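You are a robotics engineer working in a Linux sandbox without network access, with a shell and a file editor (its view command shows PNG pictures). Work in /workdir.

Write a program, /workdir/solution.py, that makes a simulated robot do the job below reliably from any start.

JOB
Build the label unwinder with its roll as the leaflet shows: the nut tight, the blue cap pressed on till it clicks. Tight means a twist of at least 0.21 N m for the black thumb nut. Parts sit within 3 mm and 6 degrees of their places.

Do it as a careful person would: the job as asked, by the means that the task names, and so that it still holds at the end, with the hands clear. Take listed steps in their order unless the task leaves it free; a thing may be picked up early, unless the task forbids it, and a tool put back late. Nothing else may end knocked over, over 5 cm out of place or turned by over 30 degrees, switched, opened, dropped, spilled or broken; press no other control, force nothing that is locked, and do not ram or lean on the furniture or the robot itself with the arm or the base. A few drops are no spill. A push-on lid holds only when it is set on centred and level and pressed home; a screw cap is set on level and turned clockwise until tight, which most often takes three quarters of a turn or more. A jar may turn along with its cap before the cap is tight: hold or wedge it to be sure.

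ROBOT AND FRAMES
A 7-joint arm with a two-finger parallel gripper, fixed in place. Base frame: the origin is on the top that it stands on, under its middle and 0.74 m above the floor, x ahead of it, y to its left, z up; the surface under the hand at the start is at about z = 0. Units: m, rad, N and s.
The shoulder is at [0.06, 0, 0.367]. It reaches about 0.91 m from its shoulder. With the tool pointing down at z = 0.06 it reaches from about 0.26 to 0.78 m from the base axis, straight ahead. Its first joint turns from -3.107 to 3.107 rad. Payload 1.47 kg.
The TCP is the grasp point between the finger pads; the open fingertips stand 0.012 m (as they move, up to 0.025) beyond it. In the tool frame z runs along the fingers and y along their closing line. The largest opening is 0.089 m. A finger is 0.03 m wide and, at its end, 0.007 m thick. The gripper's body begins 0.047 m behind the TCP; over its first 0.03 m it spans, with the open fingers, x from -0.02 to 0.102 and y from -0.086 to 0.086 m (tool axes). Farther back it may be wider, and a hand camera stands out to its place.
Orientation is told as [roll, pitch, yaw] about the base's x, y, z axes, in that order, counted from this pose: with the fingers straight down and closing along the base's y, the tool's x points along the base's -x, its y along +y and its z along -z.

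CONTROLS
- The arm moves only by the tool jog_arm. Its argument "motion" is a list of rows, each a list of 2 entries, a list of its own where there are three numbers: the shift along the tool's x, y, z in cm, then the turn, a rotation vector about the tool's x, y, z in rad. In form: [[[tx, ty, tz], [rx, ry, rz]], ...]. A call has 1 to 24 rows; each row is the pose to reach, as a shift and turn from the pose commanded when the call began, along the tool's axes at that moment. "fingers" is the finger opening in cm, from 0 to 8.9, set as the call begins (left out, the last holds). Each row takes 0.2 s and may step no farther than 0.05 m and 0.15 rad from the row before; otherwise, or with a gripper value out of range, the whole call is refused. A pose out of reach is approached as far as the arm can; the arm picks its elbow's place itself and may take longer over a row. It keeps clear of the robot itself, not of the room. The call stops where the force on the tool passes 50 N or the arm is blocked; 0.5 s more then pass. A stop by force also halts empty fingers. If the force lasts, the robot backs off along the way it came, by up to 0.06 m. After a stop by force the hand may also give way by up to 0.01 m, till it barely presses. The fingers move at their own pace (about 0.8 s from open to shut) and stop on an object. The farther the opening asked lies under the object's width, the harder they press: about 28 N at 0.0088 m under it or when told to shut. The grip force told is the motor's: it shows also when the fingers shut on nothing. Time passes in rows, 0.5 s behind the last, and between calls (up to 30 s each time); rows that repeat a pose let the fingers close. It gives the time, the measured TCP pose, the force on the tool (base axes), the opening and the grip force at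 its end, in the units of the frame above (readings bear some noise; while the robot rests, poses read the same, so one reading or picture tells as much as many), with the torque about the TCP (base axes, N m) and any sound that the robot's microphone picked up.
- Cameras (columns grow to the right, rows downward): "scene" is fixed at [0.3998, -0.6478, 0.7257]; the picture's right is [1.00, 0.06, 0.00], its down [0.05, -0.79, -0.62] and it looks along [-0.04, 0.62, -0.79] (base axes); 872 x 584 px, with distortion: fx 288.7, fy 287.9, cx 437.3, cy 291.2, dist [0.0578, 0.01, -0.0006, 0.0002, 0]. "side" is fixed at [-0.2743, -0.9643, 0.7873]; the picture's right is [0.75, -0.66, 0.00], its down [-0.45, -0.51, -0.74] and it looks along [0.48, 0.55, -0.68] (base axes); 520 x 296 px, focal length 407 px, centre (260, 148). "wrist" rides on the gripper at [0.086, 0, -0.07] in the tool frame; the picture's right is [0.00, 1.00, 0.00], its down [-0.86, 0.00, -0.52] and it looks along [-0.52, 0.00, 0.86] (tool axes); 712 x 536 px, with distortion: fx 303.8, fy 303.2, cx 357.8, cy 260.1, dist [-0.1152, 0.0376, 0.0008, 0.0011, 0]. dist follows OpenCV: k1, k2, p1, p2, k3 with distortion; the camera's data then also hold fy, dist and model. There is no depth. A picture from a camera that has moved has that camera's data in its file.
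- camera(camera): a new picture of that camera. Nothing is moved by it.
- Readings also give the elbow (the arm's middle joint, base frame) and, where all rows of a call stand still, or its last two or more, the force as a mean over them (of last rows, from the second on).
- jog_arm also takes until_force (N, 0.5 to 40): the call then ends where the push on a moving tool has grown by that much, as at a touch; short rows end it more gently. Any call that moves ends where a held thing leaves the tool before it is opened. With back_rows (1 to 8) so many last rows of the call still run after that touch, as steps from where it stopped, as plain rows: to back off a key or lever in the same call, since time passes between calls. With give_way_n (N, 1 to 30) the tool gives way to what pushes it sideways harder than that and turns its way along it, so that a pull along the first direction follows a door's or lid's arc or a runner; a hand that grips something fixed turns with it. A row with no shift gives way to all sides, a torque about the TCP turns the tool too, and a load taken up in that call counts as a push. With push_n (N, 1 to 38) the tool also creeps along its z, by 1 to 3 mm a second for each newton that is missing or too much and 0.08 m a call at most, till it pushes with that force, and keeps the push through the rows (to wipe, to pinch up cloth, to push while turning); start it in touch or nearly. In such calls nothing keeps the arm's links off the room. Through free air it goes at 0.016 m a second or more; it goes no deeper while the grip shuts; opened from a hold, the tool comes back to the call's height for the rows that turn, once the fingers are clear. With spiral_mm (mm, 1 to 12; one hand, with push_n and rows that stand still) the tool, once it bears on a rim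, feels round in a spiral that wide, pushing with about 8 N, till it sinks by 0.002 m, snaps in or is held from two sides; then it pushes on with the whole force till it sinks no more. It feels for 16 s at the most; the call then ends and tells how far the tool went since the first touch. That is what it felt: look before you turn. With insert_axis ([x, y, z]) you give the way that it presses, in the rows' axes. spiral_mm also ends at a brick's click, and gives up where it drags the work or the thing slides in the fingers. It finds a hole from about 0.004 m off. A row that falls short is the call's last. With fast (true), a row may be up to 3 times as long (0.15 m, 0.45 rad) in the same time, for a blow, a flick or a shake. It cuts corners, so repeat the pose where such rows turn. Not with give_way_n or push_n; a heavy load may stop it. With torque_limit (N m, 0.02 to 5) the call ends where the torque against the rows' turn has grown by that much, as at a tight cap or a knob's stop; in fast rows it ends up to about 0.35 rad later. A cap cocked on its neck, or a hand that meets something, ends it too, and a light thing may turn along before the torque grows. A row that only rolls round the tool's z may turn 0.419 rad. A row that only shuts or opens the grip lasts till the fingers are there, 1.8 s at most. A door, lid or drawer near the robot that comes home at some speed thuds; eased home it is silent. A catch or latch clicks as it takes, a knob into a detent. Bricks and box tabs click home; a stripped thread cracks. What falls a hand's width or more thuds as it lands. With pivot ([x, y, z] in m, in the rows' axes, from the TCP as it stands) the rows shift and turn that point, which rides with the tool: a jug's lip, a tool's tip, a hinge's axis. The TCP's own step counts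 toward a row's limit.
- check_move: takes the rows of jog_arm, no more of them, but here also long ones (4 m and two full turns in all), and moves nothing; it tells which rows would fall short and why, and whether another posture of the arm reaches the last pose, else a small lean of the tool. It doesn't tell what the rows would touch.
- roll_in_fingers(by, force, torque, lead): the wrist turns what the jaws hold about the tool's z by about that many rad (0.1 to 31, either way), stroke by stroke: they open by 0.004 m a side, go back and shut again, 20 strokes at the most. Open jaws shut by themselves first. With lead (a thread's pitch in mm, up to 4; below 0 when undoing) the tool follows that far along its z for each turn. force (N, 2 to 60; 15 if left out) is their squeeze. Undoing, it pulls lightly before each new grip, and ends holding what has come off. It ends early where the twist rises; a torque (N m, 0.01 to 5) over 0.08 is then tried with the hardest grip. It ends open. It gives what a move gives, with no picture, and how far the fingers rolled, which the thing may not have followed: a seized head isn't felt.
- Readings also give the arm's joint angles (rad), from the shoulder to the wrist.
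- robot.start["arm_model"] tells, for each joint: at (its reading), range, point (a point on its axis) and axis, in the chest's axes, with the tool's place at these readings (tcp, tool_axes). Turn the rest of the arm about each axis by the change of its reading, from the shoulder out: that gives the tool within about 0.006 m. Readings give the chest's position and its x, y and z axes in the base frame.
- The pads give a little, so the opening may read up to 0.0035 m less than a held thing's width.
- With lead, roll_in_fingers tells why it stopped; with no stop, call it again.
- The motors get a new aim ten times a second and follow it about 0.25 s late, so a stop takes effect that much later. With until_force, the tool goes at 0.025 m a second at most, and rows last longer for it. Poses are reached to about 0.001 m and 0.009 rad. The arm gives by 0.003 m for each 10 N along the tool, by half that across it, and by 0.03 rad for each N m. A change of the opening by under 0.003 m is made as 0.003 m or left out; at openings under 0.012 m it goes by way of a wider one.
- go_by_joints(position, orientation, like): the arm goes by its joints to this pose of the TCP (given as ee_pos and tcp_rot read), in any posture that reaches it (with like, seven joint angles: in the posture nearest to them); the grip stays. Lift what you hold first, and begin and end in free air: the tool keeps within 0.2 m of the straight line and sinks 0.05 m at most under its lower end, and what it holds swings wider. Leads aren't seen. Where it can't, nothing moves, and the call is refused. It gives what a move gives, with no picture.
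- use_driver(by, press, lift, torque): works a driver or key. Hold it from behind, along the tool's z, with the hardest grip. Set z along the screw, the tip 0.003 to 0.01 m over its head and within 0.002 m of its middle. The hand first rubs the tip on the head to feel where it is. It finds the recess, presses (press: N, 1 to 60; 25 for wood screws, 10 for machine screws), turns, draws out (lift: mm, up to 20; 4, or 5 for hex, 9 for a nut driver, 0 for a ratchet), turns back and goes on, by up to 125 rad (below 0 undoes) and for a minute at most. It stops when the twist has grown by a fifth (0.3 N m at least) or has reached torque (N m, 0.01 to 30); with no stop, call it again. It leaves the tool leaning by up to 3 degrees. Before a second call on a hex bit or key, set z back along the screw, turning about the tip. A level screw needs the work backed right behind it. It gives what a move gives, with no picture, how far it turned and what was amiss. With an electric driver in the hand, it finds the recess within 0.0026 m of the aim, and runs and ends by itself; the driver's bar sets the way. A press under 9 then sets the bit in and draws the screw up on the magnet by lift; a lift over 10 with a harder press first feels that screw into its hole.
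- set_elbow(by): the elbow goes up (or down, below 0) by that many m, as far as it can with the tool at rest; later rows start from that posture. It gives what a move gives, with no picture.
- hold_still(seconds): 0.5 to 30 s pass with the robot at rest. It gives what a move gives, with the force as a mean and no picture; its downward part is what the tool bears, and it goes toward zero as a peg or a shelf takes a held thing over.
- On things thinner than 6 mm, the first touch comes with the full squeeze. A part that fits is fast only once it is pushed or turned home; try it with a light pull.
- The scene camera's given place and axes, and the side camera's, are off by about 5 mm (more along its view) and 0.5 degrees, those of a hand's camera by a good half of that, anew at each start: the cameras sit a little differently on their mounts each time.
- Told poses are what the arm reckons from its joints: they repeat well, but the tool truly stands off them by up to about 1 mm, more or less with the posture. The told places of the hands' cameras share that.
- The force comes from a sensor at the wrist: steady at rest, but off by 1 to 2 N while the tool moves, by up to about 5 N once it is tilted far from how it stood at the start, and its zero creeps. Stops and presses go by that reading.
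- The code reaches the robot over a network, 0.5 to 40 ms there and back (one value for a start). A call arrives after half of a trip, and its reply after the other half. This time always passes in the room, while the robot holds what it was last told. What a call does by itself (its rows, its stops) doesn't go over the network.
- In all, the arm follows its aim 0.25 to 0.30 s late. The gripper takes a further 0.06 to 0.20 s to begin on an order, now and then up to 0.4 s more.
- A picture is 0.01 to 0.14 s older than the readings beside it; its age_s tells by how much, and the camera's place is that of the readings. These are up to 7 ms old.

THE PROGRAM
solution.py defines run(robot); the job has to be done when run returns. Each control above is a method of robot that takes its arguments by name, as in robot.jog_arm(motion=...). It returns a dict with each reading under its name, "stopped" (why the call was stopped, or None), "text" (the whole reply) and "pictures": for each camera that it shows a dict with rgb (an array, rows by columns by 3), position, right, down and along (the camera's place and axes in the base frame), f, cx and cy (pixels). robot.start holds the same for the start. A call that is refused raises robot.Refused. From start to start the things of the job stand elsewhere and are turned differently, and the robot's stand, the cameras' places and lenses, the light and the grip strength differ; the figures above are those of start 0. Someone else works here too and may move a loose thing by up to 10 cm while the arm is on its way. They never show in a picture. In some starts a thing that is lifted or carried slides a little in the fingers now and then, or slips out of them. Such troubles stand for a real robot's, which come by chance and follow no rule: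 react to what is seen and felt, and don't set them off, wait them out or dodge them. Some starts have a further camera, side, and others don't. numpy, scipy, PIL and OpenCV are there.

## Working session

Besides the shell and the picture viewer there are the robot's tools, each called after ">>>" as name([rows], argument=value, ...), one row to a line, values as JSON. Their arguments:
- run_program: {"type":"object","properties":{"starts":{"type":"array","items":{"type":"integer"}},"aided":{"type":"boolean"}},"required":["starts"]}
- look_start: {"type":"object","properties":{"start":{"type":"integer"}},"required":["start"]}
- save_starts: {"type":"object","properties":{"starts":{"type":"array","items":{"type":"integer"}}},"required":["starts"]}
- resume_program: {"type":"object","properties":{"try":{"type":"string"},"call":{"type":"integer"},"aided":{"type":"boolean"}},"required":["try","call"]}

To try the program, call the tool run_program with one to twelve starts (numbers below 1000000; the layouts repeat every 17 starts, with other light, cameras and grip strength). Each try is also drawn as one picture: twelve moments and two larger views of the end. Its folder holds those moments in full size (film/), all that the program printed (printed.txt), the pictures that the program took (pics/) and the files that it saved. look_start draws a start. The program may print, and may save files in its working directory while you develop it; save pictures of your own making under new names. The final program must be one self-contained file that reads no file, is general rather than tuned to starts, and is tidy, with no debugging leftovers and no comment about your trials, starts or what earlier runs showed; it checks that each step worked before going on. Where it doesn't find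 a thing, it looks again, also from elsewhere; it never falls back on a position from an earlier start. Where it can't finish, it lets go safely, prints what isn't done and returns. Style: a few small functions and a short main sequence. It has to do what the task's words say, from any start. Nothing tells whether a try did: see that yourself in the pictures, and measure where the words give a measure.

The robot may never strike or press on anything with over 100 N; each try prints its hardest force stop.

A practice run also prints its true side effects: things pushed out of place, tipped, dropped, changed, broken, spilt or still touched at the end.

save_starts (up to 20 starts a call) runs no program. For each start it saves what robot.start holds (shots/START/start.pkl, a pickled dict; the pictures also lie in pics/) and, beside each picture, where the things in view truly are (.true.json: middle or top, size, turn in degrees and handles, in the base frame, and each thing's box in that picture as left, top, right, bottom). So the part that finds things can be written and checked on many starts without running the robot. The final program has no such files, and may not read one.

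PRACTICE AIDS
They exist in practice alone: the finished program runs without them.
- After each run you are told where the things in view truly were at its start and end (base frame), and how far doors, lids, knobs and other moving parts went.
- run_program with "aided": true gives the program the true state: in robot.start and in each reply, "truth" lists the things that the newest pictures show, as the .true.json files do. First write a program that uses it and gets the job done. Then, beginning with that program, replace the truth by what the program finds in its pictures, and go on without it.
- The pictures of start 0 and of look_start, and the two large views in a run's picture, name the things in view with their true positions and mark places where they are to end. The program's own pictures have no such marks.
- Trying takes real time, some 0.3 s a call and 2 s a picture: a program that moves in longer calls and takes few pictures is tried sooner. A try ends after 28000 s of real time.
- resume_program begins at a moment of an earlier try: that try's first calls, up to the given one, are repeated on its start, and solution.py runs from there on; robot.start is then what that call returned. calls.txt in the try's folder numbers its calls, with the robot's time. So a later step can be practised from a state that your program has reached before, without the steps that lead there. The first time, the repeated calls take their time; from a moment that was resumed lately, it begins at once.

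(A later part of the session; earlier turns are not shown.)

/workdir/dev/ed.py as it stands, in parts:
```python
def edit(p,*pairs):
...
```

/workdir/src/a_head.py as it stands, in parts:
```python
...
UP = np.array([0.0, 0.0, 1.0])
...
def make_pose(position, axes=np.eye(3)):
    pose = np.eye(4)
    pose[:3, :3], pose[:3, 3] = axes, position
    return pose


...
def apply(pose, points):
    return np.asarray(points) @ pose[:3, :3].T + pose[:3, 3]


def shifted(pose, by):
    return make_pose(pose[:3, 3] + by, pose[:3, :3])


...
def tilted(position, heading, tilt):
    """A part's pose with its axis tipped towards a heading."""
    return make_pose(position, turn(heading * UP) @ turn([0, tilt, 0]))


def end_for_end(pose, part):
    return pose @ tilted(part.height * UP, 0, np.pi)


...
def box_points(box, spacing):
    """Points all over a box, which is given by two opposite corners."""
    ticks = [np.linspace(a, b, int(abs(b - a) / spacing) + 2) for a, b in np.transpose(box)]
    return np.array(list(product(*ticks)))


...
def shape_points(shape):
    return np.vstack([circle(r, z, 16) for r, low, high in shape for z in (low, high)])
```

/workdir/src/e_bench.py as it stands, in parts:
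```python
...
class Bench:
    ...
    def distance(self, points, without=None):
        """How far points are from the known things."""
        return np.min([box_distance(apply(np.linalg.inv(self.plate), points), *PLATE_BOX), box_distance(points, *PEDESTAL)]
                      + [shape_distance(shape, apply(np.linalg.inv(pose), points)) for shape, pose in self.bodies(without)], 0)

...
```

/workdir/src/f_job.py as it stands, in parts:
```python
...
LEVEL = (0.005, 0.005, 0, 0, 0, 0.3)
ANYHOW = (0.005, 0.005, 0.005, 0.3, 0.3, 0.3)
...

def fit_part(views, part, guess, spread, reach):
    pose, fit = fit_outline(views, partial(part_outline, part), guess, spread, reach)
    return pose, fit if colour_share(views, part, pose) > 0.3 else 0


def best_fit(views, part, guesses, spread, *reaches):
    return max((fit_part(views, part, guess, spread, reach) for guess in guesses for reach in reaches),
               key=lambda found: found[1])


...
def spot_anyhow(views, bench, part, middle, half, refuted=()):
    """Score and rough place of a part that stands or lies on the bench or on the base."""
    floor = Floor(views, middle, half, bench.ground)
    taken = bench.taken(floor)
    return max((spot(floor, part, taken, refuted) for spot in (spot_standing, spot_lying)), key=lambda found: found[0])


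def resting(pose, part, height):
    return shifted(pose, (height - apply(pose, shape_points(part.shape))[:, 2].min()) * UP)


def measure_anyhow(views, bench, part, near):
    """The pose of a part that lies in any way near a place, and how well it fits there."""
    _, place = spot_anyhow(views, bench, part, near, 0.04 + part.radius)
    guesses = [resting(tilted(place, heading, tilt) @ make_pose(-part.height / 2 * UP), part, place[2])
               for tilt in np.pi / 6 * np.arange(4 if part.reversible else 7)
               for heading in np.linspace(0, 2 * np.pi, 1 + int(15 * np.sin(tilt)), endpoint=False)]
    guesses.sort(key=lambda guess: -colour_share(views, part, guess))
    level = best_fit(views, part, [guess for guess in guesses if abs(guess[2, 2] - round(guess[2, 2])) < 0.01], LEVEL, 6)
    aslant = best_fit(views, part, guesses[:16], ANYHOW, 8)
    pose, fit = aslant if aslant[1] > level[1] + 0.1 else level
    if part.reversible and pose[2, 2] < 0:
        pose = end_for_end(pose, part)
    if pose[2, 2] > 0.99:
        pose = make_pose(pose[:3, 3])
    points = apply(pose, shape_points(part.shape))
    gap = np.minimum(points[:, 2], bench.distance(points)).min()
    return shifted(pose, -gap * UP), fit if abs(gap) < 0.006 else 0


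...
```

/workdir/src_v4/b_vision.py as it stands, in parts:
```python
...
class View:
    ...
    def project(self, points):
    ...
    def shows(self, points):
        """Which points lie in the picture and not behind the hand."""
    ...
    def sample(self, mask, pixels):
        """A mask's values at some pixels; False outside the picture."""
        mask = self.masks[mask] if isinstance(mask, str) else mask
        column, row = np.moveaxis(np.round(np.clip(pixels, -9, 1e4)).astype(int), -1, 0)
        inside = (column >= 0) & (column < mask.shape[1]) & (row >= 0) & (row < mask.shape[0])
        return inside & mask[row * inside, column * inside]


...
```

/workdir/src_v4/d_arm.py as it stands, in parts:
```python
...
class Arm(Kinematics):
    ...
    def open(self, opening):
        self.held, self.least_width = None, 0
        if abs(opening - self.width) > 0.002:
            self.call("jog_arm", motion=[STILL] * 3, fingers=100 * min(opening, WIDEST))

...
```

```bash
cd /workdir && cat > dev/anyhow2.py <<'E'
src=open('dev/anyhow.py').read().split("if __name__")[0]; exec(src)
def colour_share(views, part, pose, scale=0.8, shifts=np.zeros(3)):
    points = apply(pose, scale * shape_points(part.shape) + (1 - scale) / 2 * part.height * UP) + shifts[..., None, :]
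    shown = np.array([view.shows(points) for view in views])
    found = shown & [view.sample(part.colour, view.project(points)) for view in views]
    return found.sum((0, -1)) / np.maximum(shown.sum((0, -1)), 8)
def centred(views, part, guess):
    shifts = part.radius * box_points([[-0.6, -0.6, 0], [0.6, 0.6, 0]], 0.16)[::2]
    cover = colour_share(views, part, guess, 0.85, shifts) - W * colour_share(views, part, guess, 1.3, shifts)
    return shifted(guess, shifts[cover.argmax()]), cover.max()
W=float(os.environ.get('W',0.5))
def measure_anyhow(views, bench, part, near):
    _, place = spot_anyhow(views, bench, part, near, 0.04 + part.radius)
    guesses = [resting(tilted(place, heading, tilt) @ make_pose(-part.height / 2 * UP), part, place[2])
               for tilt in np.pi / 6 * np.arange(4 if part.reversible else 7)
               for heading in np.linspace(0, 2 * np.pi, 1 + int(15 * np.sin(tilt)), endpoint=False)]
    level = best_fit(views, part, [guess for guess in guesses if abs(guess[2, 2] - round(guess[2, 2])) < 0.01], LEVEL, 6)
    guesses = [guess for guess, _ in sorted((centred(views, part, guess) for guess in guesses), key=lambda found: -found[1])]
    aslant = best_fit(views, part, guesses[:16], ANYHOW, 8)
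    pose, fit = aslant if aslant[1] > level[1] + 0.1 else level
    if part.reversible and pose[2, 2] < 0:
        pose = end_for_end(pose, part)
    if pose[2, 2] > 0.99:
        pose = make_pose(pose[:3, 3])
    points = apply(pose, shape_points(part.shape))
    gap = np.minimum(points[:, 2], bench.distance(points)).min()
    return shifted(pose, -gap * UP), fit if abs(gap) < 0.006 else 0
exec("if __name__"+open('dev/anyhow.py').read().split("if __name__")[1])
E
(python3 dev/anyhow2.py '023_start1[25]' platter > /tmp/a1.txt 2>&1 &) ; python3 dev/anyhow2.py '023_start[268]' 2>&1 | tail -40; sleep 30; cat /tmp/a1.txt
```

```text
023_start2 14 platter true tilt 10 Q 0.95 got (11, 'head', 35, array([-0.7, -0.1,  0.2])) 1.8
023_start2 30 flange true tilt 180 Q 1.0 got (180, 'head', 5, array([-1.1,  0.2,  0. ])) 2.1
023_start2 39 flange true tilt 180 Q 0.9 got (180, 'head', 1, array([-0.8, -1.8,  0. ])) 2.0
023_start2 48 flange true tilt 0 Q 0.95 got (0, 'head', 0, array([-1.6, -1.1,  0. ])) 2.0
023_start2 61 nut true tilt 77 Q 0.92 got (78, 'head', 44, array([-2.1, -0.3,  0.7])) 1.8
023_start2 70 nut true tilt 77 Q 0.91 got (78, 'head', -82, array([-1. , -1.1,  0.7])) 1.8
023_start2 79 nut true tilt 0 Q 0.99 got (0, 'head', 0, array([-1. , -1.2, -0.5])) 1.8
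023_start2 88 spool true tilt 0 Q 0.93 got (0, 'head', 0, array([-2.2, -0.8, -0. ])) 1.7
023_start2 97 cap true tilt 0 Q 0.75 got (0, 'head', 0, array([-1.4, -0.9, -0.6])) 1.2
023_start6 14 platter true tilt 0 Q 0.93 got (0, 'head', 0, array([-0.2,  0.5, -0.5])) 1.6
023_start6 27 flange true tilt 14 Q 0.97 got (14, 'head', -13, array([-0.2,  0.7,  0.5])) 2.1
023_start6 40 nut true tilt 77 Q 0.89 got (77, 'head', 63, array([ 0.3, -0.2,  0.8])) 1.9
023_start6 49 nut true tilt 77 Q 0.95 got (78, 'head', -157, array([0.2, 0.4, 0.7])) 1.9
023_start6 58 nut true tilt 0 Q 0.96 got (0, 'head', 0, array([-0.2, -0.1, -0.5])) 1.8
023_start6 70 spool true tilt 90 Q 0.93 got (90, 'head', 166, array([-0.1,  0.2,  0. ])) 1.7
023_start6 91 cap true tilt 87 Q 0.77 got (90, 'head', -172, array([0.6, 0.3, 0. ])) 1.3
023_start6 101 cap true tilt 180 Q 0.96 got (180, 'head', 1, array([ 0.1, -0.1, -0.6])) 1.3
023_start6 110 cap true tilt 180 Q 0.98 got (180, 'head', 1, array([-0.5,  0.6, -0.6])) 1.3
023_start6 119 cap true tilt 88 Q 0.74 got (90, 'head', -168, array([0.1, 0.1, 0. ])) 1.3
023_start6 128 cap true tilt 180 Q 0.98 got (180, 'head', 1, array([-0.2, -0.1, -0.6])) 1.2
023_start6 137 cap true tilt 87 Q 0.74 got (90, 'head', 156, array([0.4, 0. , 0. ])) 1.2
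023_start6 146 cap true tilt 180 Q 0.98 got (180, 'head', 1, array([-0.3,  0.1, -0.6])) 1.3
023_start6 149 cap true tilt 180 Q 0.94 got (180, 'head', 1, array([-0.6, -0.3, -0.6])) 1.3
023_start6 158 cap true tilt 0 Q 0.96 got (0, 'head', 0, array([ 0. ,  0.3, -0.6])) 1.3
023_start8 14 platter true tilt 66 Q 0.88 got (65, 'head', 85, array([-0.6,  1.1, -0.1])) 2.0
023_start12 14 platter true tilt 60 Q 0.79 got (59, 'head', 95, array([-0.2,  0.2,  0.3])) 1.8
023_start12 26 platter true tilt 60 Q 0.84 got (59, 'head', 95, array([-0.2,  0.1,  0.4])) 1.8
023_start15 14 platter true tilt 71 Q 0.84 got (71, 'head', 47, array([-0.6,  0.1,  1.4])) 1.7
023_start15 23 platter true tilt 71 Q 0.87 got (71, 'head', 47, array([-0.3,  0.1,  1.4])) 1.7
023_start15 41 platter true tilt 71 Q 0.88 got (71, 'head', 48, array([-0.4,  0.2,  1.4])) 1.7
023_start15 50 platter true tilt 71 Q 0.84 got (71, 'head', 48, array([-0.8,  0. ,  1.4])) 1.8
023_start15 56 platter true tilt 71 Q 0.87 got (71, 'head', 47, array([-0.8,  0.3,  1.4])) 1.8
023_start15 62 platter true tilt 71 Q 0.37 got (90, 'head', -86, array([-17.9,   4.2,  -0.5])) 1.8
023_start15 65 platter true tilt 71 Q 0.69 got (71, 'head', 48, array([-0.7,  0.6,  1.4])) 1.7
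023_start15 80 platter true tilt 71 Q 0.52 got (66, 'head', 51, array([0. , 1.4, 2.6])) 1.7
023_start15 83 platter true tilt 71 Q 0.85 got (71, 'head', 47, array([-0.3,  0.1,  1.4])) 1.7
023_start15 101 platter true tilt 71 Q 0.89 got (71, 'head', 47, array([-0.2,  0.2,  1.4])) 1.8
023_start15 122 platter true tilt 71 Q 0.86 got (71, 'head', 47, array([-0.3,  0.2,  1.4])) 1.8
023_start15 125 platter true tilt 71 Q 0.51 got (65, 'head', 51, array([0.2, 1.4, 3.5])) 1.8
023_start15 128 platter true tilt 71 Q 0.56 got (67, 'head', 49, array([-0.2,  0.6,  3.2])) 1.8
023_start15 131 platter true tilt 71 Q 0.71 got (71, 'head', 47, array([-0.3,  0.2,  1.4])) 1.8
023_start15 164 platter true tilt 71 Q 0.87 got (71, 'head', 48, array([-0.8,  0.3,  1.4])) 1.7
023_start15 170 platter true tilt 71 Q 0.71 got (70, 'head', 47, array([-0.5,  0.2,  1.1])) 1.7
023_start15 173 platter true tilt 71 Q 0.8 got (71, 'head', 48, array([-0.7, -0. ,  1.4])) 1.7
023_start15 185 platter true tilt 71 Q 0.88 got (71, 'head', 48, array([-0.3,  0.2,  1.4])) 1.7
023_start15 191 platter true tilt 71 Q 0.75 got (72, 'head', 48, array([-0.7,  0.5,  1.5])) 1.8
023_start15 197 platter true tilt 71 Q 0.86 got (71, 'head', 48, array([-0.4,  0.2,  1.2])) 1.8
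023_start15 212 platter true tilt 71 Q 0.87 got (71, 'head', 47, array([-0.2,  0.2,  1.4])) 2.1
023_start15 227 platter true tilt 71 Q 0.41 got (90, 'head', -23, array([-16.5,   7.5,  -0.5])) 2.4
023_start15 230 platter true tilt 71 Q 0.88 got (71, 'head', 48, array([-0.3,  0.2,  1.4])) 2.5
023_start15 233 platter true tilt 71 Q 0.52 got (66, 'head', 51, array([-0. ,  1.3,  3.9])) 2.4
023_start15 239 platter true tilt 71 Q 0.84 got (71, 'head', 47, array([-0.7, -0. ,  1.4])) 2.3
023_start15 263 platter true tilt 71 Q 0.86 got (71, 'head', 47, array([-0.6, -0.1,  1.3])) 2.3
023_start15 266 platter true tilt 71 Q 0.52 got (66, 'head', 51, array([0.1, 1.3, 4.5])) 2.5
023_start15 269 platter true tilt 71 Q 0.54 got (66, 'head', 50, array([0.3, 0.9, 3.9])) 2.5
023_start15 272 platter true tilt 71 Q 0.84 got (71, 'head', 47, array([-0.5,  0.2,  1.4])) 2.6
```

```bash
cd /workdir && python3 - <<'E'
exec(open('dev/ed.py').read())
edit('src/f_job.py',
 (('def colour_share(','def fit_part('),'''def colour_share(views, part, pose, scale=0.8, shifts=np.zeros(3)):
    """How much of a part, scaled about its middle, has its colour in the pictures; one value for each shift."""
    points = apply(pose, scale * shape_points(part.shape) + (1 - scale) / 2 * part.height * UP) + shifts[..., None, :]
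    shown = np.array([view.shows(points) for view in views])
    found = shown & [view.sample(part.colour, view.project(points)) for view in views]
    return found.sum((0, -1)) / np.maximum(shown.sum((0, -1)), 8)


'''),
 ('''def measure_anyhow(''','''def centred(views, part, guess):
    """A guess slid to where it best covers the part's colour, and how well it does."""
    shifts = part.radius * box_points([[-0.6, -0.6, 0], [0.6, 0.6, 0]], 0.16)[::2]
    cover = colour_share(views, part, guess, 0.85, shifts) - 0.5 * colour_share(views, part, guess, 1.3, shifts)
    return shifted(guess, shifts[cover.argmax()]), cover.max()


def measure_anyhow('''),
 ('''    guesses.sort(key=lambda guess: -colour_share(views, part, guess))
''',''),
 ('''    aslant = best_fit(views, part, guesses[:16], ANYHOW, 8)
''','''    ranked = sorted((centred(views, part, guess) for guess in guesses), key=lambda found: -found[1])
    rough, _ = best_fit(views, part, [guess for guess, _ in ranked[:16]], ANYHOW, 8)
    aslant = best_fit(views, part, [rough], ANYHOW, 8, 3)
'''))
E
./mk; (python3 dev/anyhow.py '023_start1[25]' > /tmp/a1.txt 2>&1 &) ; python3 dev/anyhow.py '0[12][0-2789]_start*' 2>&1 | awk '{print}' > /tmp/a2.txt; sleep 20; awk '$8<0.75' /tmp/a1.txt; wc -l /tmp/a1.txt /tmp/a2.txt;  awk '$8<0.75' /tmp/a2.txt | head -50
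```

```text
1459 solution.py
023_start12 61 nut true tilt 77 Q 0.24 got (90, 'head', 8, array([60.9, 35. ,  1.8])) 3.0
023_start12 65 nut true tilt 77 Q 0.74 got (78, 'head', -70, array([ 0.6, -0.3,  0.7])) 3.1
023_start15 62 platter true tilt 71 Q 0.37 got (90, 'head', -86, array([-17.9,   4.2,  -0.5])) 2.3
  38 /tmp/a1.txt
  63 /tmp/a2.txt
 101 total
019_start2 80 cap true tilt 88 Q 0.72 got (90, 'head', 167, array([-1.4, -0. ,  0. ])) 1.9
019_start2 84 cap true tilt 88 Q 0.73 got (90, 'head', 172, array([-1.3, -0.4,  0. ])) 2.1
019_start2 88 cap true tilt 88 Q 0.71 got (90, 'head', 153, array([-0.9, -0.1,  0. ])) 2.0
020_start4 61 nut true tilt 77 Q 0.74 got (79, 'head', 160, array([ 0.1, -1. ,  0.8])) 2.9
020_start9 17 platter true tilt 0 Q 0.73 got (0, 'head', 0, array([-0. ,  1. , -0.5])) 2.9
```

>>> run_program(starts=[51,52,53,54,55,56,57,58,59,60,61,62])

```text
start 51: the program ran to its end; ended at 487 s after 210 calls; force stops 0; side effects: none; picture: runs/024_start51/film.png
truly, at the start (base frame, m): unwinder base middle [0.26, -0.45, 0.055], turned -90.0 degrees; green bush middle [0.429, -0.527, 0.006], turned -171.0 degrees; grey platter middle [0.256, -0.212, 0.014], turned 70.0 degrees; narrow label roll middle [0.354, -0.608, 0.02], turned -87.0 degrees; orange flange middle [0.094, -0.392, 0.013], turned -77.0 degrees; red brake ring middle [0.448, -0.693, 0.005], turned 156.0 degrees; guide spool middle [0.158, -0.675, 0.026], turned -83.0 degrees; black thumb nut middle [0.402, -0.366, 0.015], turned 85.0 degrees; blue end cap middle [0.404, -0.421, 0.009], turned 110.0 degrees
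truly, at the end (base frame, m): unwinder base middle [0.26, -0.45, 0.055], turned -90.0 degrees; green bush middle [0.26, -0.415, 0.02], turned -30.0 degrees; grey platter middle [0.26, -0.415, 0.04], turned 106.0 degrees; narrow label roll middle [0.26, -0.415, 0.05], turned -36.0 degrees; orange flange middle [0.26, -0.415, 0.075], turned -4.0 degrees; red brake ring middle [0.26, -0.415, 0.093], turned 83.0 degrees; guide spool middle [0.26, -0.524, 0.048], turned -2.0 degrees; black thumb nut middle [0.26, -0.415, 0.112], turned 120.0 degrees; blue end cap middle [0.26, -0.525, 0.084], turned 177.0 degrees; unwinder leaflet middle [0.582, -0.374, 0.133], turned -88.0 degrees
The nut bears a twist of 0.32 N m.
The cap has clicked.
The unwinder is built.

start 52: the program ran to its end; ended at 41 s after 24 calls; force stops 0; side effects: none; picture: runs/024_start52/film.png
truly, at the start (base frame, m): unwinder base middle [0.181, -0.744, 0.055], turned 123.0 degrees; green bush middle [0.403, -0.564, 0.006], turned -28.0 degrees; grey platter middle [0.204, -0.25, 0.014], turned 92.0 degrees; narrow label roll middle [0.294, -0.548, 0.02], turned -88.0 degrees; orange flange middle [0.382, -0.333, 0.013], turned -8.0 degrees; red brake ring middle [0.437, -0.45, 0.005], turned -74.0 degrees; guide spool middle [0.229, -0.456, 0.026], turned 12.0 degrees; black thumb nut middle [0.286, -0.436, 0.015], turned -51.0 degrees; blue end cap middle [0.179, -0.512, 0.009], turned 105.0 degrees
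truly, at the end (base frame, m): unwinder base middle [0.27, -0.705, 0.055], turned 136.0 degrees; green bush middle [0.403, -0.564, 0.006], turned -28.0 degrees; grey platter middle [0.204, -0.25, 0.014], turned 92.0 degrees; narrow label roll middle [0.294, -0.548, 0.02], turned -88.0 degrees; orange flange middle [0.382, -0.333, 0.013], turned -8.0 degrees; red brake ring middle [0.437, -0.45, 0.005], turned -74.0 degrees; guide spool middle [0.229, -0.456, 0.026], turned 12.0 degrees; black thumb nut middle [0.286, -0.436, 0.015], turned -51.0 degrees; blue end cap middle [0.179, -0.512, 0.009], turned 105.0 degrees
Stopped: the fingers hold nothing. Not done: green bush, grey platter, label roll, orange flange, red brake ring, black thumb nut, guide spool, blue end cap

start 53: the program ran to its end; ended at 481 s after 202 calls; force stops 0; side effects: none; picture: runs/024_start53/film.png
truly, at the start (base frame, m): unwinder base middle [0.482, 0.081, 0.055], turned 35.0 degrees; green bush middle [0.583, 0.269, 0.006], turned 126.0 degrees; grey platter middle [0.682, 0.156, 0.014], turned -119.0 degrees; narrow label roll middle [0.328, -0.02, 0.02], turned 45.0 degrees; orange flange middle [0.547, -0.061, 0.013], turned 131.0 degrees; red brake ring middle [0.299, 0.221, 0.005], turned 10.0 degrees; guide spool middle [0.376, -0.093, 0.026], turned -97.0 degrees; black thumb nut middle [0.415, -0.179, 0.015], turned -167.0 degrees; blue end cap middle [0.353, 0.132, 0.009], turned 178.0 degrees; unwinder leaflet middle [0.701, -0.134, 0.133], turned -135.0 degrees
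truly, at the end (base frame, m): unwinder base middle [0.482, 0.081, 0.055], turned 35.0 degrees; green bush middle [0.453, 0.061, 0.02], turned 61.0 degrees; grey platter middle [0.453, 0.061, 0.04], turned -170.0 degrees; narrow label roll middle [0.454, 0.061, 0.05], turned 7.0 degrees; orange flange middle [0.453, 0.061, 0.075], turned -25.0 degrees; red brake ring middle [0.454, 0.061, 0.093], turned -82.0 degrees; guide spool middle [0.544, 0.123, 0.048], turned -135.0 degrees; black thumb nut middle [0.453, 0.061, 0.112], turned -164.0 degrees; blue end cap middle [0.543, 0.124, 0.084], turned 101.0 degrees; unwinder leaflet middle [0.701, -0.134, 0.133], turned -135.0 degrees; green bottle middle [0.714, 0.332, 0.044], turned -10.0 degrees; pink bottle middle [0.665, 0.382, 0.044], turned -85.0 degrees; orange bottle middle [0.764, 0.382, 0.044], turned -35.0 degrees; purple bottle middle [0.813, 0.332, 0.044], turned 40.0 degrees; green bottle middle [0.714, 0.431, 0.044], turned -110.0 degrees
The nut bears a twist of 0.32 N m.
The cap has clicked.
The unwinder is built.

start 54: the program ran to its end; ended at 583 s after 266 calls; force stops 0; side effects: none; picture: runs/024_start54/film.png
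truly, at the start (base frame, m): unwinder base middle [0.4, 0.14, 0.055], turned 180.0 degrees; green bush middle [0.58, 0.19, 0.006], turned 44.0 degrees; grey platter middle [0.588, 0.044, 0.014], turned 9.0 degrees; narrow label roll middle [0.163, 0.102, 0.02], turned -6.0 degrees; orange flange middle [0.433, 0.297, 0.013], turned 13.0 degrees; red brake ring middle [0.254, 0.096, 0.005], turned -88.0 degrees; guide spool middle [0.281, 0.303, 0.026], turned -11.0 degrees; black thumb nut middle [0.239, -0.031, 0.015], turned -66.0 degrees; blue end cap middle [0.326, 0.243, 0.009], turned -175.0 degrees; unwinder leaflet middle [0.391, -0.197, 0.133], turned -180.0 degrees; green bottle middle [0.74, 0.13, 0.044], turned -55.0 degrees; pink bottle middle [0.74, 0.2, 0.044], turned -130.0 degrees; purple bottle middle [0.81, 0.06, 0.044], turned -5.0 degrees; orange bottle middle [0.81, 0.13, 0.044], turned -80.0 degrees
truly, at the end (base frame, m): unwinder base middle [0.4, 0.14, 0.055], turned -180.0 degrees; green bush middle [0.435, 0.14, 0.02], turned 108.0 degrees; grey platter middle [0.435, 0.14, 0.04], turned 96.0 degrees; narrow label roll middle [0.436, 0.14, 0.05], turned 38.0 degrees; orange flange middle [0.435, 0.14, 0.075], turned 64.0 degrees; red brake ring middle [0.435, 0.14, 0.093], turned 0.0 degrees; guide spool middle [0.326, 0.14, 0.048], turned 11.0 degrees; black thumb nut middle [0.435, 0.14, 0.112], turned -27.0 degrees; blue end cap middle [0.325, 0.14, 0.084], turned -169.0 degrees; unwinder leaflet middle [0.391, -0.197, 0.133], turned -180.0 degrees
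Trouble with the red brake ring: the fingers hold nothing.
The nut bears a twist of 0.32 N m.
The cap has clicked.
The unwinder is built.

start 55: the program ran to its end; ended at 494 s after 211 calls; force stops 0; side effects: none; picture: runs/024_start55/film.png
truly, at the start (base frame, m): unwinder base middle [0.267, -0.254, 0.055], turned -94.0 degrees; green bush middle [0.243, -0.072, 0.006], turned -93.0 degrees; grey platter middle [0.387, -0.059, 0.014], turned -25.0 degrees; narrow label roll middle [0.483, -0.466, 0.02], turned 89.0 degrees; orange flange middle [0.408, -0.242, 0.013], turned -122.0 degrees; red brake ring middle [0.11, -0.449, 0.005], turned 37.0 degrees; guide spool middle [0.283, -0.498, 0.026], turned -68.0 degrees; black thumb nut middle [0.097, -0.245, 0.015], turned 165.0 degrees; blue end cap middle [0.157, -0.281, 0.009], turned 113.0 degrees; purple bottle middle [0.34, 0.11, 0.044], turned 85.0 degrees; unwinder leaflet middle [0.6, -0.204, 0.133], turned -87.0 degrees; pink bottle middle [0.34, 0.18, 0.044], turned 60.0 degrees; green bottle middle [0.27, 0.04, 0.044], turned 35.0 degrees; orange bottle middle [0.27, 0.11, 0.044], turned 10.0 degrees; purple bottle middle [0.27, 0.18, 0.044], turned -15.0 degrees; tote leaflet middle [0.599, 0.37, 0.133], turned -90.0 degrees
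truly, at the end (base frame, m): unwinder base middle [0.267, -0.254, 0.055], turned -94.0 degrees; green bush middle [0.269, -0.219, 0.02], turned -91.0 degrees; grey platter middle [0.269, -0.219, 0.04], turned 7.0 degrees; narrow label roll middle [0.27, -0.22, 0.05], turned 176.0 degrees; orange flange middle [0.269, -0.219, 0.075], turned -65.0 degrees; red brake ring middle [0.269, -0.219, 0.093], turned 109.0 degrees; guide spool middle [0.262, -0.329, 0.048], turned -9.0 degrees; black thumb nut middle [0.269, -0.219, 0.112], turned -150.0 degrees; blue end cap middle [0.262, -0.329, 0.084], turned -165.0 degrees; unwinder leaflet middle [0.6, -0.204, 0.133], turned -87.0 degrees
The nut bears a twist of 0.35 N m.
The cap has clicked.
The unwinder is built.

start 56: the program ran to its end; ended at 487 s after 212 calls; force stops 0; side effects: none; picture: runs/024_start56/film.png
truly, at the start (base frame, m): unwinder base middle [0.281, -0.386, 0.055], turned 92.0 degrees; green bush middle [0.255, -0.186, 0.006], turned -84.0 degrees; grey platter middle [0.404, -0.186, 0.014], turned -115.0 degrees; narrow label roll middle [0.41, -0.533, 0.02], turned -167.0 degrees; orange flange middle [0.415, -0.406, 0.013], turned -175.0 degrees; red brake ring middle [0.219, -0.236, 0.005], turned 22.0 degrees; guide spool middle [0.279, -0.58, 0.026], turned -117.0 degrees; black thumb nut middle [0.394, -0.314, 0.015], turned -179.0 degrees; blue end cap middle [0.212, -0.744, 0.009], turned 88.0 degrees; unwinder leaflet middle [0.593, -0.392, 0.133], turned -89.0 degrees; green bottle middle [0.27, -0.06, 0.044], turned 35.0 degrees; pink bottle middle [0.2, -0.06, 0.044], turned -40.0 degrees; purple bottle middle [0.34, 0.01, 0.044], turned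 85.0 degrees; orange bottle middle [0.27, 0.01, 0.044], turned 10.0 degrees; green bottle middle [0.2, 0.01, 0.044], turned -65.0 degrees; pink bottle middle [0.34, 0.08, 0.044], turned 60.0 degrees
truly, at the end (base frame, m): unwinder base middle [0.281, -0.386, 0.055], turned 92.0 degrees; green bush middle [0.282, -0.421, 0.02], turned -60.0 degrees; grey platter middle [0.282, -0.422, 0.04], turned -66.0 degrees; narrow label roll middle [0.282, -0.421, 0.05], turned -121.0 degrees; orange flange middle [0.282, -0.421, 0.075], turned -120.0 degrees; red brake ring middle [0.282, -0.421, 0.093], turned 101.0 degrees; guide spool middle [0.279, -0.312, 0.048], turned -51.0 degrees; black thumb nut middle [0.282, -0.421, 0.112], turned -145.0 degrees; blue end cap middle [0.278, -0.311, 0.084], turned -154.0 degrees; green bottle middle [0.27, -0.06, 0.044], turned 35.0 degrees; pink bottle middle [0.2, -0.06, 0.044], turned -40.0 degrees; unwinder leaflet middle [0.593, -0.392, 0.133], turned -89.0 degrees; orange bottle middle [0.27, 0.01, 0.044], turned 10.0 degrees; purple bottle middle [0.34, 0.01, 0.044], turned 85.0 degrees; green bottle middle [0.2, 0.01, 0.044], turned -65.0 degrees
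The nut bears a twist of 0.32 N m.
The cap has clicked.
The unwinder is built.

start 57: the program ran to its end; ended at 503 s after 213 calls; force stops 0; side effects: none; picture: runs/024_start57/film.png
truly, at the start (base frame, m): unwinder base middle [0.188, -0.379, 0.055], turned 166.0 degrees; green bush middle [0.464, -0.388, 0.006], turned -171.0 degrees; grey platter middle [0.395, -0.151, 0.014], turned -66.0 degrees; narrow label roll middle [0.334, -0.528, 0.02], turned -146.0 degrees; orange flange middle [0.384, -0.333, 0.013], turned -84.0 degrees; red brake ring middle [0.453, -0.52, 0.005], turned -3.0 degrees; guide spool middle [0.364, -0.411, 0.026], turned 179.0 degrees; black thumb nut middle [0.233, -0.674, 0.015], turned -2.0 degrees; blue end cap middle [0.008, -0.651, 0.009], turned 166.0 degrees; pink bottle middle [0.2, -0.06, 0.044], turned -40.0 degrees
truly, at the end (base frame, m): unwinder base middle [0.188, -0.378, 0.055], turned 166.0 degrees; green bush middle [0.222, -0.386, 0.02], turned -113.0 degrees; grey platter middle [0.222, -0.387, 0.04], turned -137.0 degrees; narrow label roll middle [0.222, -0.386, 0.05], turned 176.0 degrees; orange flange middle [0.222, -0.387, 0.075], turned -139.0 degrees; red brake ring middle [0.223, -0.386, 0.093], turned 63.0 degrees; guide spool middle [0.115, -0.361, 0.048], turned 134.0 degrees; black thumb nut middle [0.222, -0.386, 0.112], turned -43.0 degrees; blue end cap middle [0.115, -0.36, 0.084], turned 159.0 degrees; pink bottle middle [0.2, -0.06, 0.044], turned -40.0 degrees; green bottle middle [0.27, -0.06, 0.044], turned 35.0 degrees
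Trouble with the red brake ring: it does not go on to its post.
The nut bears a twist of 0.31 N m.
The cap has clicked.
The unwinder is built.

start 58: the program ran to its end; ended at 454 s after 192 calls; force stops 0; side effects: none; picture: runs/024_start58/film.png
truly, at the start (base frame, m): unwinder base middle [0.41, 0.2, 0.055], turned 137.0 degrees; green bush middle [0.542, 0.111, 0.006], turned 7.0 degrees; grey platter middle [0.557, 0.299, 0.014], turned -161.0 degrees; narrow label roll middle [0.302, -0.004, 0.02], turned 97.0 degrees; orange flange middle [0.668, 0.215, 0.013], turned -27.0 degrees; red brake ring middle [0.456, -0.043, 0.005], turned 113.0 degrees; guide spool middle [0.531, 0.0, 0.026], turned 159.0 degrees; black thumb nut middle [0.476, -0.133, 0.015], turned 62.0 degrees; blue end cap middle [0.567, 0.063, 0.009], turned -51.0 degrees; pink bottle middle [0.665, 0.382, 0.044], turned -85.0 degrees
truly, at the end (base frame, m): unwinder base middle [0.41, 0.199, 0.055], turned 137.0 degrees; green bush middle [0.436, 0.175, 0.02], turned 70.0 degrees; grey platter middle [0.436, 0.175, 0.04], turned -132.0 degrees; narrow label roll middle [0.436, 0.175, 0.05], turned 140.0 degrees; orange flange middle [0.435, 0.175, 0.075], turned -5.0 degrees; red brake ring middle [0.436, 0.175, 0.093], turned 161.0 degrees; guide spool middle [0.356, 0.25, 0.048], turned -161.0 degrees; black thumb nut middle [0.436, 0.175, 0.112], turned 52.0 degrees; blue end cap middle [0.356, 0.251, 0.084], turned -22.0 degrees; pink bottle middle [0.665, 0.382, 0.044], turned -85.0 degrees
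The nut bears a twist of 0.34 N m.
The cap has clicked.
The unwinder is built.

start 59: the program ran to its end; ended at 600 s after 277 calls; force stops 0; side effects: none; picture: runs/024_start59/film.png
truly, at the start (base frame, m): unwinder base middle [0.177, -0.276, 0.055], turned 32.0 degrees; green bush middle [0.14, -0.45, 0.006], turned 126.0 degrees; grey platter middle [0.388, -0.105, 0.014], turned 57.0 degrees; narrow label roll middle [0.383, -0.626, 0.02], turned 18.0 degrees; orange flange middle [0.368, -0.315, 0.013], turned 16.0 degrees; red brake ring middle [0.32, -0.435, 0.005], turned -99.0 degrees; guide spool middle [0.356, -0.542, 0.026], turned -143.0 degrees; black thumb nut middle [0.384, -0.415, 0.015], turned 41.0 degrees; blue end cap middle [0.215, -0.497, 0.009], turned -93.0 degrees
truly, at the end (base frame, m): unwinder base middle [0.177, -0.276, 0.055], turned 32.0 degrees; green bush middle [0.147, -0.295, 0.02], turned 141.0 degrees; grey platter middle [0.147, -0.295, 0.04], turned 35.0 degrees; narrow label roll middle [0.147, -0.295, 0.05], turned 24.0 degrees; orange flange middle [0.147, -0.295, 0.075], turned 0.0 degrees; red brake ring middle [0.147, -0.295, 0.093], turned -132.0 degrees; guide spool middle [0.241, -0.237, 0.048], turned -133.0 degrees; black thumb nut middle [0.147, -0.295, 0.112], turned 107.0 degrees; blue end cap middle [0.24, -0.236, 0.084], turned -75.0 degrees; green bottle middle [0.27, -0.01, 0.044], turned 35.0 degrees; pink bottle middle [0.2, -0.01, 0.044], turned -40.0 degrees; orange bottle middle [0.27, 0.06, 0.044], turned 10.0 degrees; green bottle middle [0.2, 0.06, 0.044], turned -65.0 degrees; purple bottle middle [0.34, 0.06, 0.044], turned 85.0 degrees; unwinder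 leaflet middle [0.596, -0.286, 0.133], turned -94.0 degrees
Trouble with the green bush: the fingers hold nothing.
Trouble with the orange flange: the fingers hold nothing.
Trouble with the black thumb nut: it has swung in the fingers.
The nut bears a twist of 0.35 N m.
The cap has clicked.
The unwinder is built.

start 60: the program ran to its end; ended at 168 s after 108 calls; force stops 1, the hardest at 50 N; side effects: none; picture: runs/024_start60/film.png
truly, at the start (base frame, m): unwinder base middle [0.275, -0.46, 0.055], turned -78.0 degrees; green bush middle [0.394, -0.364, 0.006], turned -94.0 degrees; grey platter middle [0.327, -0.271, 0.014], turned -98.0 degrees; narrow label roll middle [0.269, -0.699, 0.02], turned 92.0 degrees; orange flange middle [0.121, -0.436, 0.013], turned -85.0 degrees; red brake ring middle [0.084, -0.359, 0.005], turned 175.0 degrees; guide spool middle [0.372, -0.695, 0.026], turned -140.0 degrees; black thumb nut middle [0.405, -0.456, 0.015], turned 28.0 degrees; blue end cap middle [0.151, -0.598, 0.009], turned -121.0 degrees; pink bottle middle [0.2, -0.11, 0.044], turned -40.0 degrees; green bottle middle [0.27, -0.11, 0.044], turned 35.0 degrees; green bottle middle [0.2, -0.04, 0.044], turned -65.0 degrees; orange bottle middle [0.27, -0.04, 0.044], turned 10.0 degrees; purple bottle middle [0.34, -0.04, 0.044], turned 85.0 degrees
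truly, at the end (base frame, m): unwinder base middle [0.275, -0.46, 0.055], turned -78.0 degrees; green bush middle [0.281, -0.418, 0.02], turned 17.0 degrees; grey platter middle [0.327, -0.271, 0.014], turned -98.0 degrees; narrow label roll middle [0.269, -0.699, 0.02], turned 92.0 degrees; orange flange middle [0.121, -0.436, 0.013], turned -85.0 degrees; red brake ring middle [0.084, -0.359, 0.005], turned 175.0 degrees; guide spool middle [0.372, -0.695, 0.026], turned -140.0 degrees; black thumb nut middle [0.405, -0.456, 0.015], turned 28.0 degrees; blue end cap middle [0.151, -0.598, 0.009], turned -121.0 degrees; unwinder leaflet middle [0.593, -0.435, 0.133], turned -85.0 degrees; green bottle middle [0.27, -0.11, 0.044], turned 35.0 degrees; pink bottle middle [0.2, -0.11, 0.044], turned -40.0 degrees
Trouble with the green bush: the fingers hold nothing.
Trouble with the green bush: the hand did not get where it should (stopped).
Trouble with the green bush: the hand did not get where it should (stopped).
Trouble with the green bush: the hand did not get where it should (stopped).
Trouble with the green bush: the hand did not get where it should (stopped).
Trouble with the green bush: the hand did not get where it should (stopped).
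Stopped: the green bush could not be put on. Not done: green bush, grey platter, label roll, orange flange, red brake ring, black thumb nut, guide spool, blue end cap

start 61: the program ran to its end; ended at 551 s after 241 calls; force stops 0; side effects: none; picture: runs/024_start61/film.png
truly, at the start (base frame, m): unwinder base middle [0.3, -0.332, 0.055], turned -74.0 degrees; green bush middle [0.446, -0.344, 0.006], turned -107.0 degrees; grey platter middle [0.487, -0.137, 0.014], turned 16.0 degrees; narrow label roll middle [0.267, -0.519, 0.02], turned -33.0 degrees; orange flange middle [0.091, -0.318, 0.013], turned -93.0 degrees; red brake ring middle [0.3, -0.623, 0.005], turned -108.0 degrees; guide spool middle [0.363, -0.177, 0.026], turned 7.0 degrees; black thumb nut middle [0.136, -0.459, 0.015], turned 126.0 degrees; blue end cap middle [0.436, -0.409, 0.009], turned -174.0 degrees; unwinder leaflet middle [0.605, -0.424, 0.133], turned -92.0 degrees; green bottle middle [0.27, -0.01, 0.044], turned 35.0 degrees
truly, at the end (base frame, m): unwinder base middle [0.299, -0.332, 0.055], turned -73.0 degrees; green bush middle [0.289, -0.298, 0.02], turned 69.0 degrees; grey platter middle [0.29, -0.299, 0.04], turned 32.0 degrees; narrow label roll middle [0.29, -0.299, 0.05], turned 52.0 degrees; orange flange middle [0.289, -0.299, 0.075], turned 7.0 degrees; red brake ring middle [0.289, -0.298, 0.093], turned -30.0 degrees; guide spool middle [0.321, -0.404, 0.048], turned 66.0 degrees; black thumb nut middle [0.289, -0.298, 0.112], turned -157.0 degrees; blue end cap middle [0.32, -0.404, 0.084], turned -80.0 degrees; unwinder leaflet middle [0.605, -0.424, 0.133], turned -92.0 degrees
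Trouble with the red brake ring: it does not go on to its post.
The nut bears a twist of 0.31 N m.
Trouble with the blue end cap: it has swung in the fingers.
solution.py:1427: RuntimeWarning: invalid value encountered in arccos
  def _pose(P): return f'{(P[:3,3]*1000).round(1)} tilt {np.degrees(np.arccos(min(1,P[2,2]))):.1f} yaw {np.degrees(np.arctan2(P[1,0],P[0,0])):.1f}'
The cap has clicked.
The unwinder is built.

start 62: the program ran to its end; ended at 472 s after 200 calls; force stops 0; side effects: none; picture: runs/024_start62/film.png
truly, at the start (base frame, m): unwinder base middle [0.211, -0.357, 0.055], turned -18.0 degrees; green bush middle [0.396, -0.1, 0.006], turned -166.0 degrees; grey platter middle [0.251, -0.176, 0.014], turned 138.0 degrees; narrow label roll middle [0.09, -0.65, 0.02], turned -92.0 degrees; orange flange middle [0.419, -0.342, 0.013], turned -62.0 degrees; red brake ring middle [0.27, -0.546, 0.005], turned 157.0 degrees; guide spool middle [0.338, -0.574, 0.026], turned 140.0 degrees; black thumb nut middle [0.273, -0.488, 0.015], turned -48.0 degrees; blue end cap middle [0.25, -0.605, 0.009], turned -145.0 degrees
truly, at the end (base frame, m): unwinder base middle [0.211, -0.356, 0.055], turned -18.0 degrees; green bush middle [0.178, -0.345, 0.02], turned 94.0 degrees; grey platter middle [0.178, -0.345, 0.04], turned 71.0 degrees; narrow label roll middle [0.177, -0.345, 0.05], turned -111.0 degrees; orange flange middle [0.178, -0.345, 0.075], turned -108.0 degrees; red brake ring middle [0.177, -0.346, 0.093], turned 119.0 degrees; guide spool middle [0.282, -0.38, 0.048], turned 93.0 degrees; black thumb nut middle [0.178, -0.346, 0.112], turned -103.0 degrees; blue end cap middle [0.282, -0.379, 0.084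], turned -180.0 degrees; unwinder leaflet middle [0.615, -0.359, 0.133], turned -90.0 degrees
The nut bears a twist of 0.34 N m.
The cap has clicked.
The unwinder is built.
```

```bash
cd /workdir && cat lg lk; ./lg 024_start52 | tail -22 | cut -c1-330
```

```text
#!/bin/bash
# compact log view: lg RUN [from-call] [to-call]
f=/workdir/runs/$1/log.txt; [ -f $f ] || f=$(ls -d /workdir/runs/$1* | head -1)/log.txt
awk -v a=${2:-0} -v b=${3:-99999} '/^  #/{n=substr($1,2)+0} n>=a&&n<=b' $f | sed -E "s/'motion'/m/; s/jog_a //; s/ Tz=-?0\.0[0-9]?//; s/ q=\[[^]]*\]//; s/, /,/g; s/  +/ /g; s/\([0-9.]+s\)//; s/'//g; s/fit_outline/fit/; s/tilt 0.0 //; s/([0-9]\.[0-9]{4})[0-9]+/\1/g" | cut -c1-${W:-220}
#!/bin/bash
# key lines only
W=400 ./lg "$@" | grep -v "^ fit \|go_by.*[0-9] *$\|spot_lying\|spot_standing\| pic \|fingers: 8.9\|find_on_post.*None" | sed -E 's/ F=\[[^]]*\]//; s/ g=[0-9.]+//; s/ t=[0-9.]+//; s/the force on the tool.*//; s/truth \[\] //; s/until_force/uf/; s/out of reach,approached as far as the arm can//' | cut -c1-${W:-140}
 spot_standing black thumb nut 0.88 [ 0.287 -0.437 0. ] 
 fit black thumb nut [ 286.8 -436.4 0. ] yaw -0.0 d=[0.1 1. 0. ] q=0.94 
 spot_standing red brake ring 0.81 [ 0.437 -0.452 0. ] 
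 fit red brake ring [ 438.3 -451.4 0. ] yaw 0.0 d=[1.6 1.1 0. ] q=0.81 
 spot_standing guide spool 0.83 [ 0.23 -0.455 0. ] 
 fit guide spool [ 229.7 -455.6 0. ] yaw 0.0 d=[ 0.1 -0.2 0. ] q=0.82 
 spot_standing green bush 0.86 [ 0.404 -0.563 0. ] 
 fit green bush [ 404.5 -564.6 0. ] yaw 0.0 d=[ 0.8 -1.1 0. ] q=0.90 
 spot_standing blue end cap 0.74 [ 0.179 -0.509 0. ] 
 fit blue end cap [ 179.6 -511.5 0. ] yaw 0.0 d=[ 1. -2. 0.] q=0.89 
 mount [ 2.3068 -1.2875 4.5271] [-0.279 -0.3077 -0.187 ]
 #16 go_by {} t=26.8 p=[0.1368,-0.656,0.1994] r=[0.0,0.002,0.485] F=[0.0,0.2,0.1] w=0.0887 g=0.0 
 #17 {m: 2} t=27.8 p=[0.1399,-0.681,0.1996] r=[0.001,0.002,0.483] F=[0.0,0.2,0.2] w=0.0887 g=0.1 
 #18 {m: 3,fingers: 2.4} t=29.7 p=[0.1399,-0.681,0.1995] r=[0.001,0.002,0.483] F=[0.3,0.3,0.1] w=0.0236 g=0.2 
 #19 pic 8 wrist
 fit base [ 180.5 -744.6 0. ] yaw 123.2 d=[-0.2 -0.1 0. ] q=0.85 
 #20 {m: 4} t=31.2 p=[0.1402,-0.6815,0.1254] r=[0.002,0.002,0.485] F=[0.1,0.1,0.3] w=0.0236 g=0.1 
 #21 {m: 15,until_force: 8} t=34.8 p=[0.1399,-0.6818,0.0506] r=[0.002,0.002,0.484] F=[0.0,0.3,0.2] w=0.0236 g=0.0 
 #22 {m: 4,fingers: 0} t=36.5 p=[0.1399,-0.6818,0.0507] r=[0.002,0.002,0.484] F=[-0.1,0.4,0.2] w=0.0 g=22.6 
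Stopped: the fingers hold nothing. Not done: green bush,grey platter,label roll,orange flange,red brake ring,black thumb nut,guide spool,blue end cap
 #23 {m: 3,fingers: 5.0} t=38.3 p=[0.1393,-0.6817,0.0507] r=[0.002,0.002,0.484] F=[0.0,0.1,0.2] w=0.0497 g=0.0 
 #24 {m: 10} t=40.9 p=[0.1399,-0.6809,0.2996] r=[0.002,0.002,0.484] F=[-0.1,0.2,-0.3] w=0.0497 g=0.0 
```

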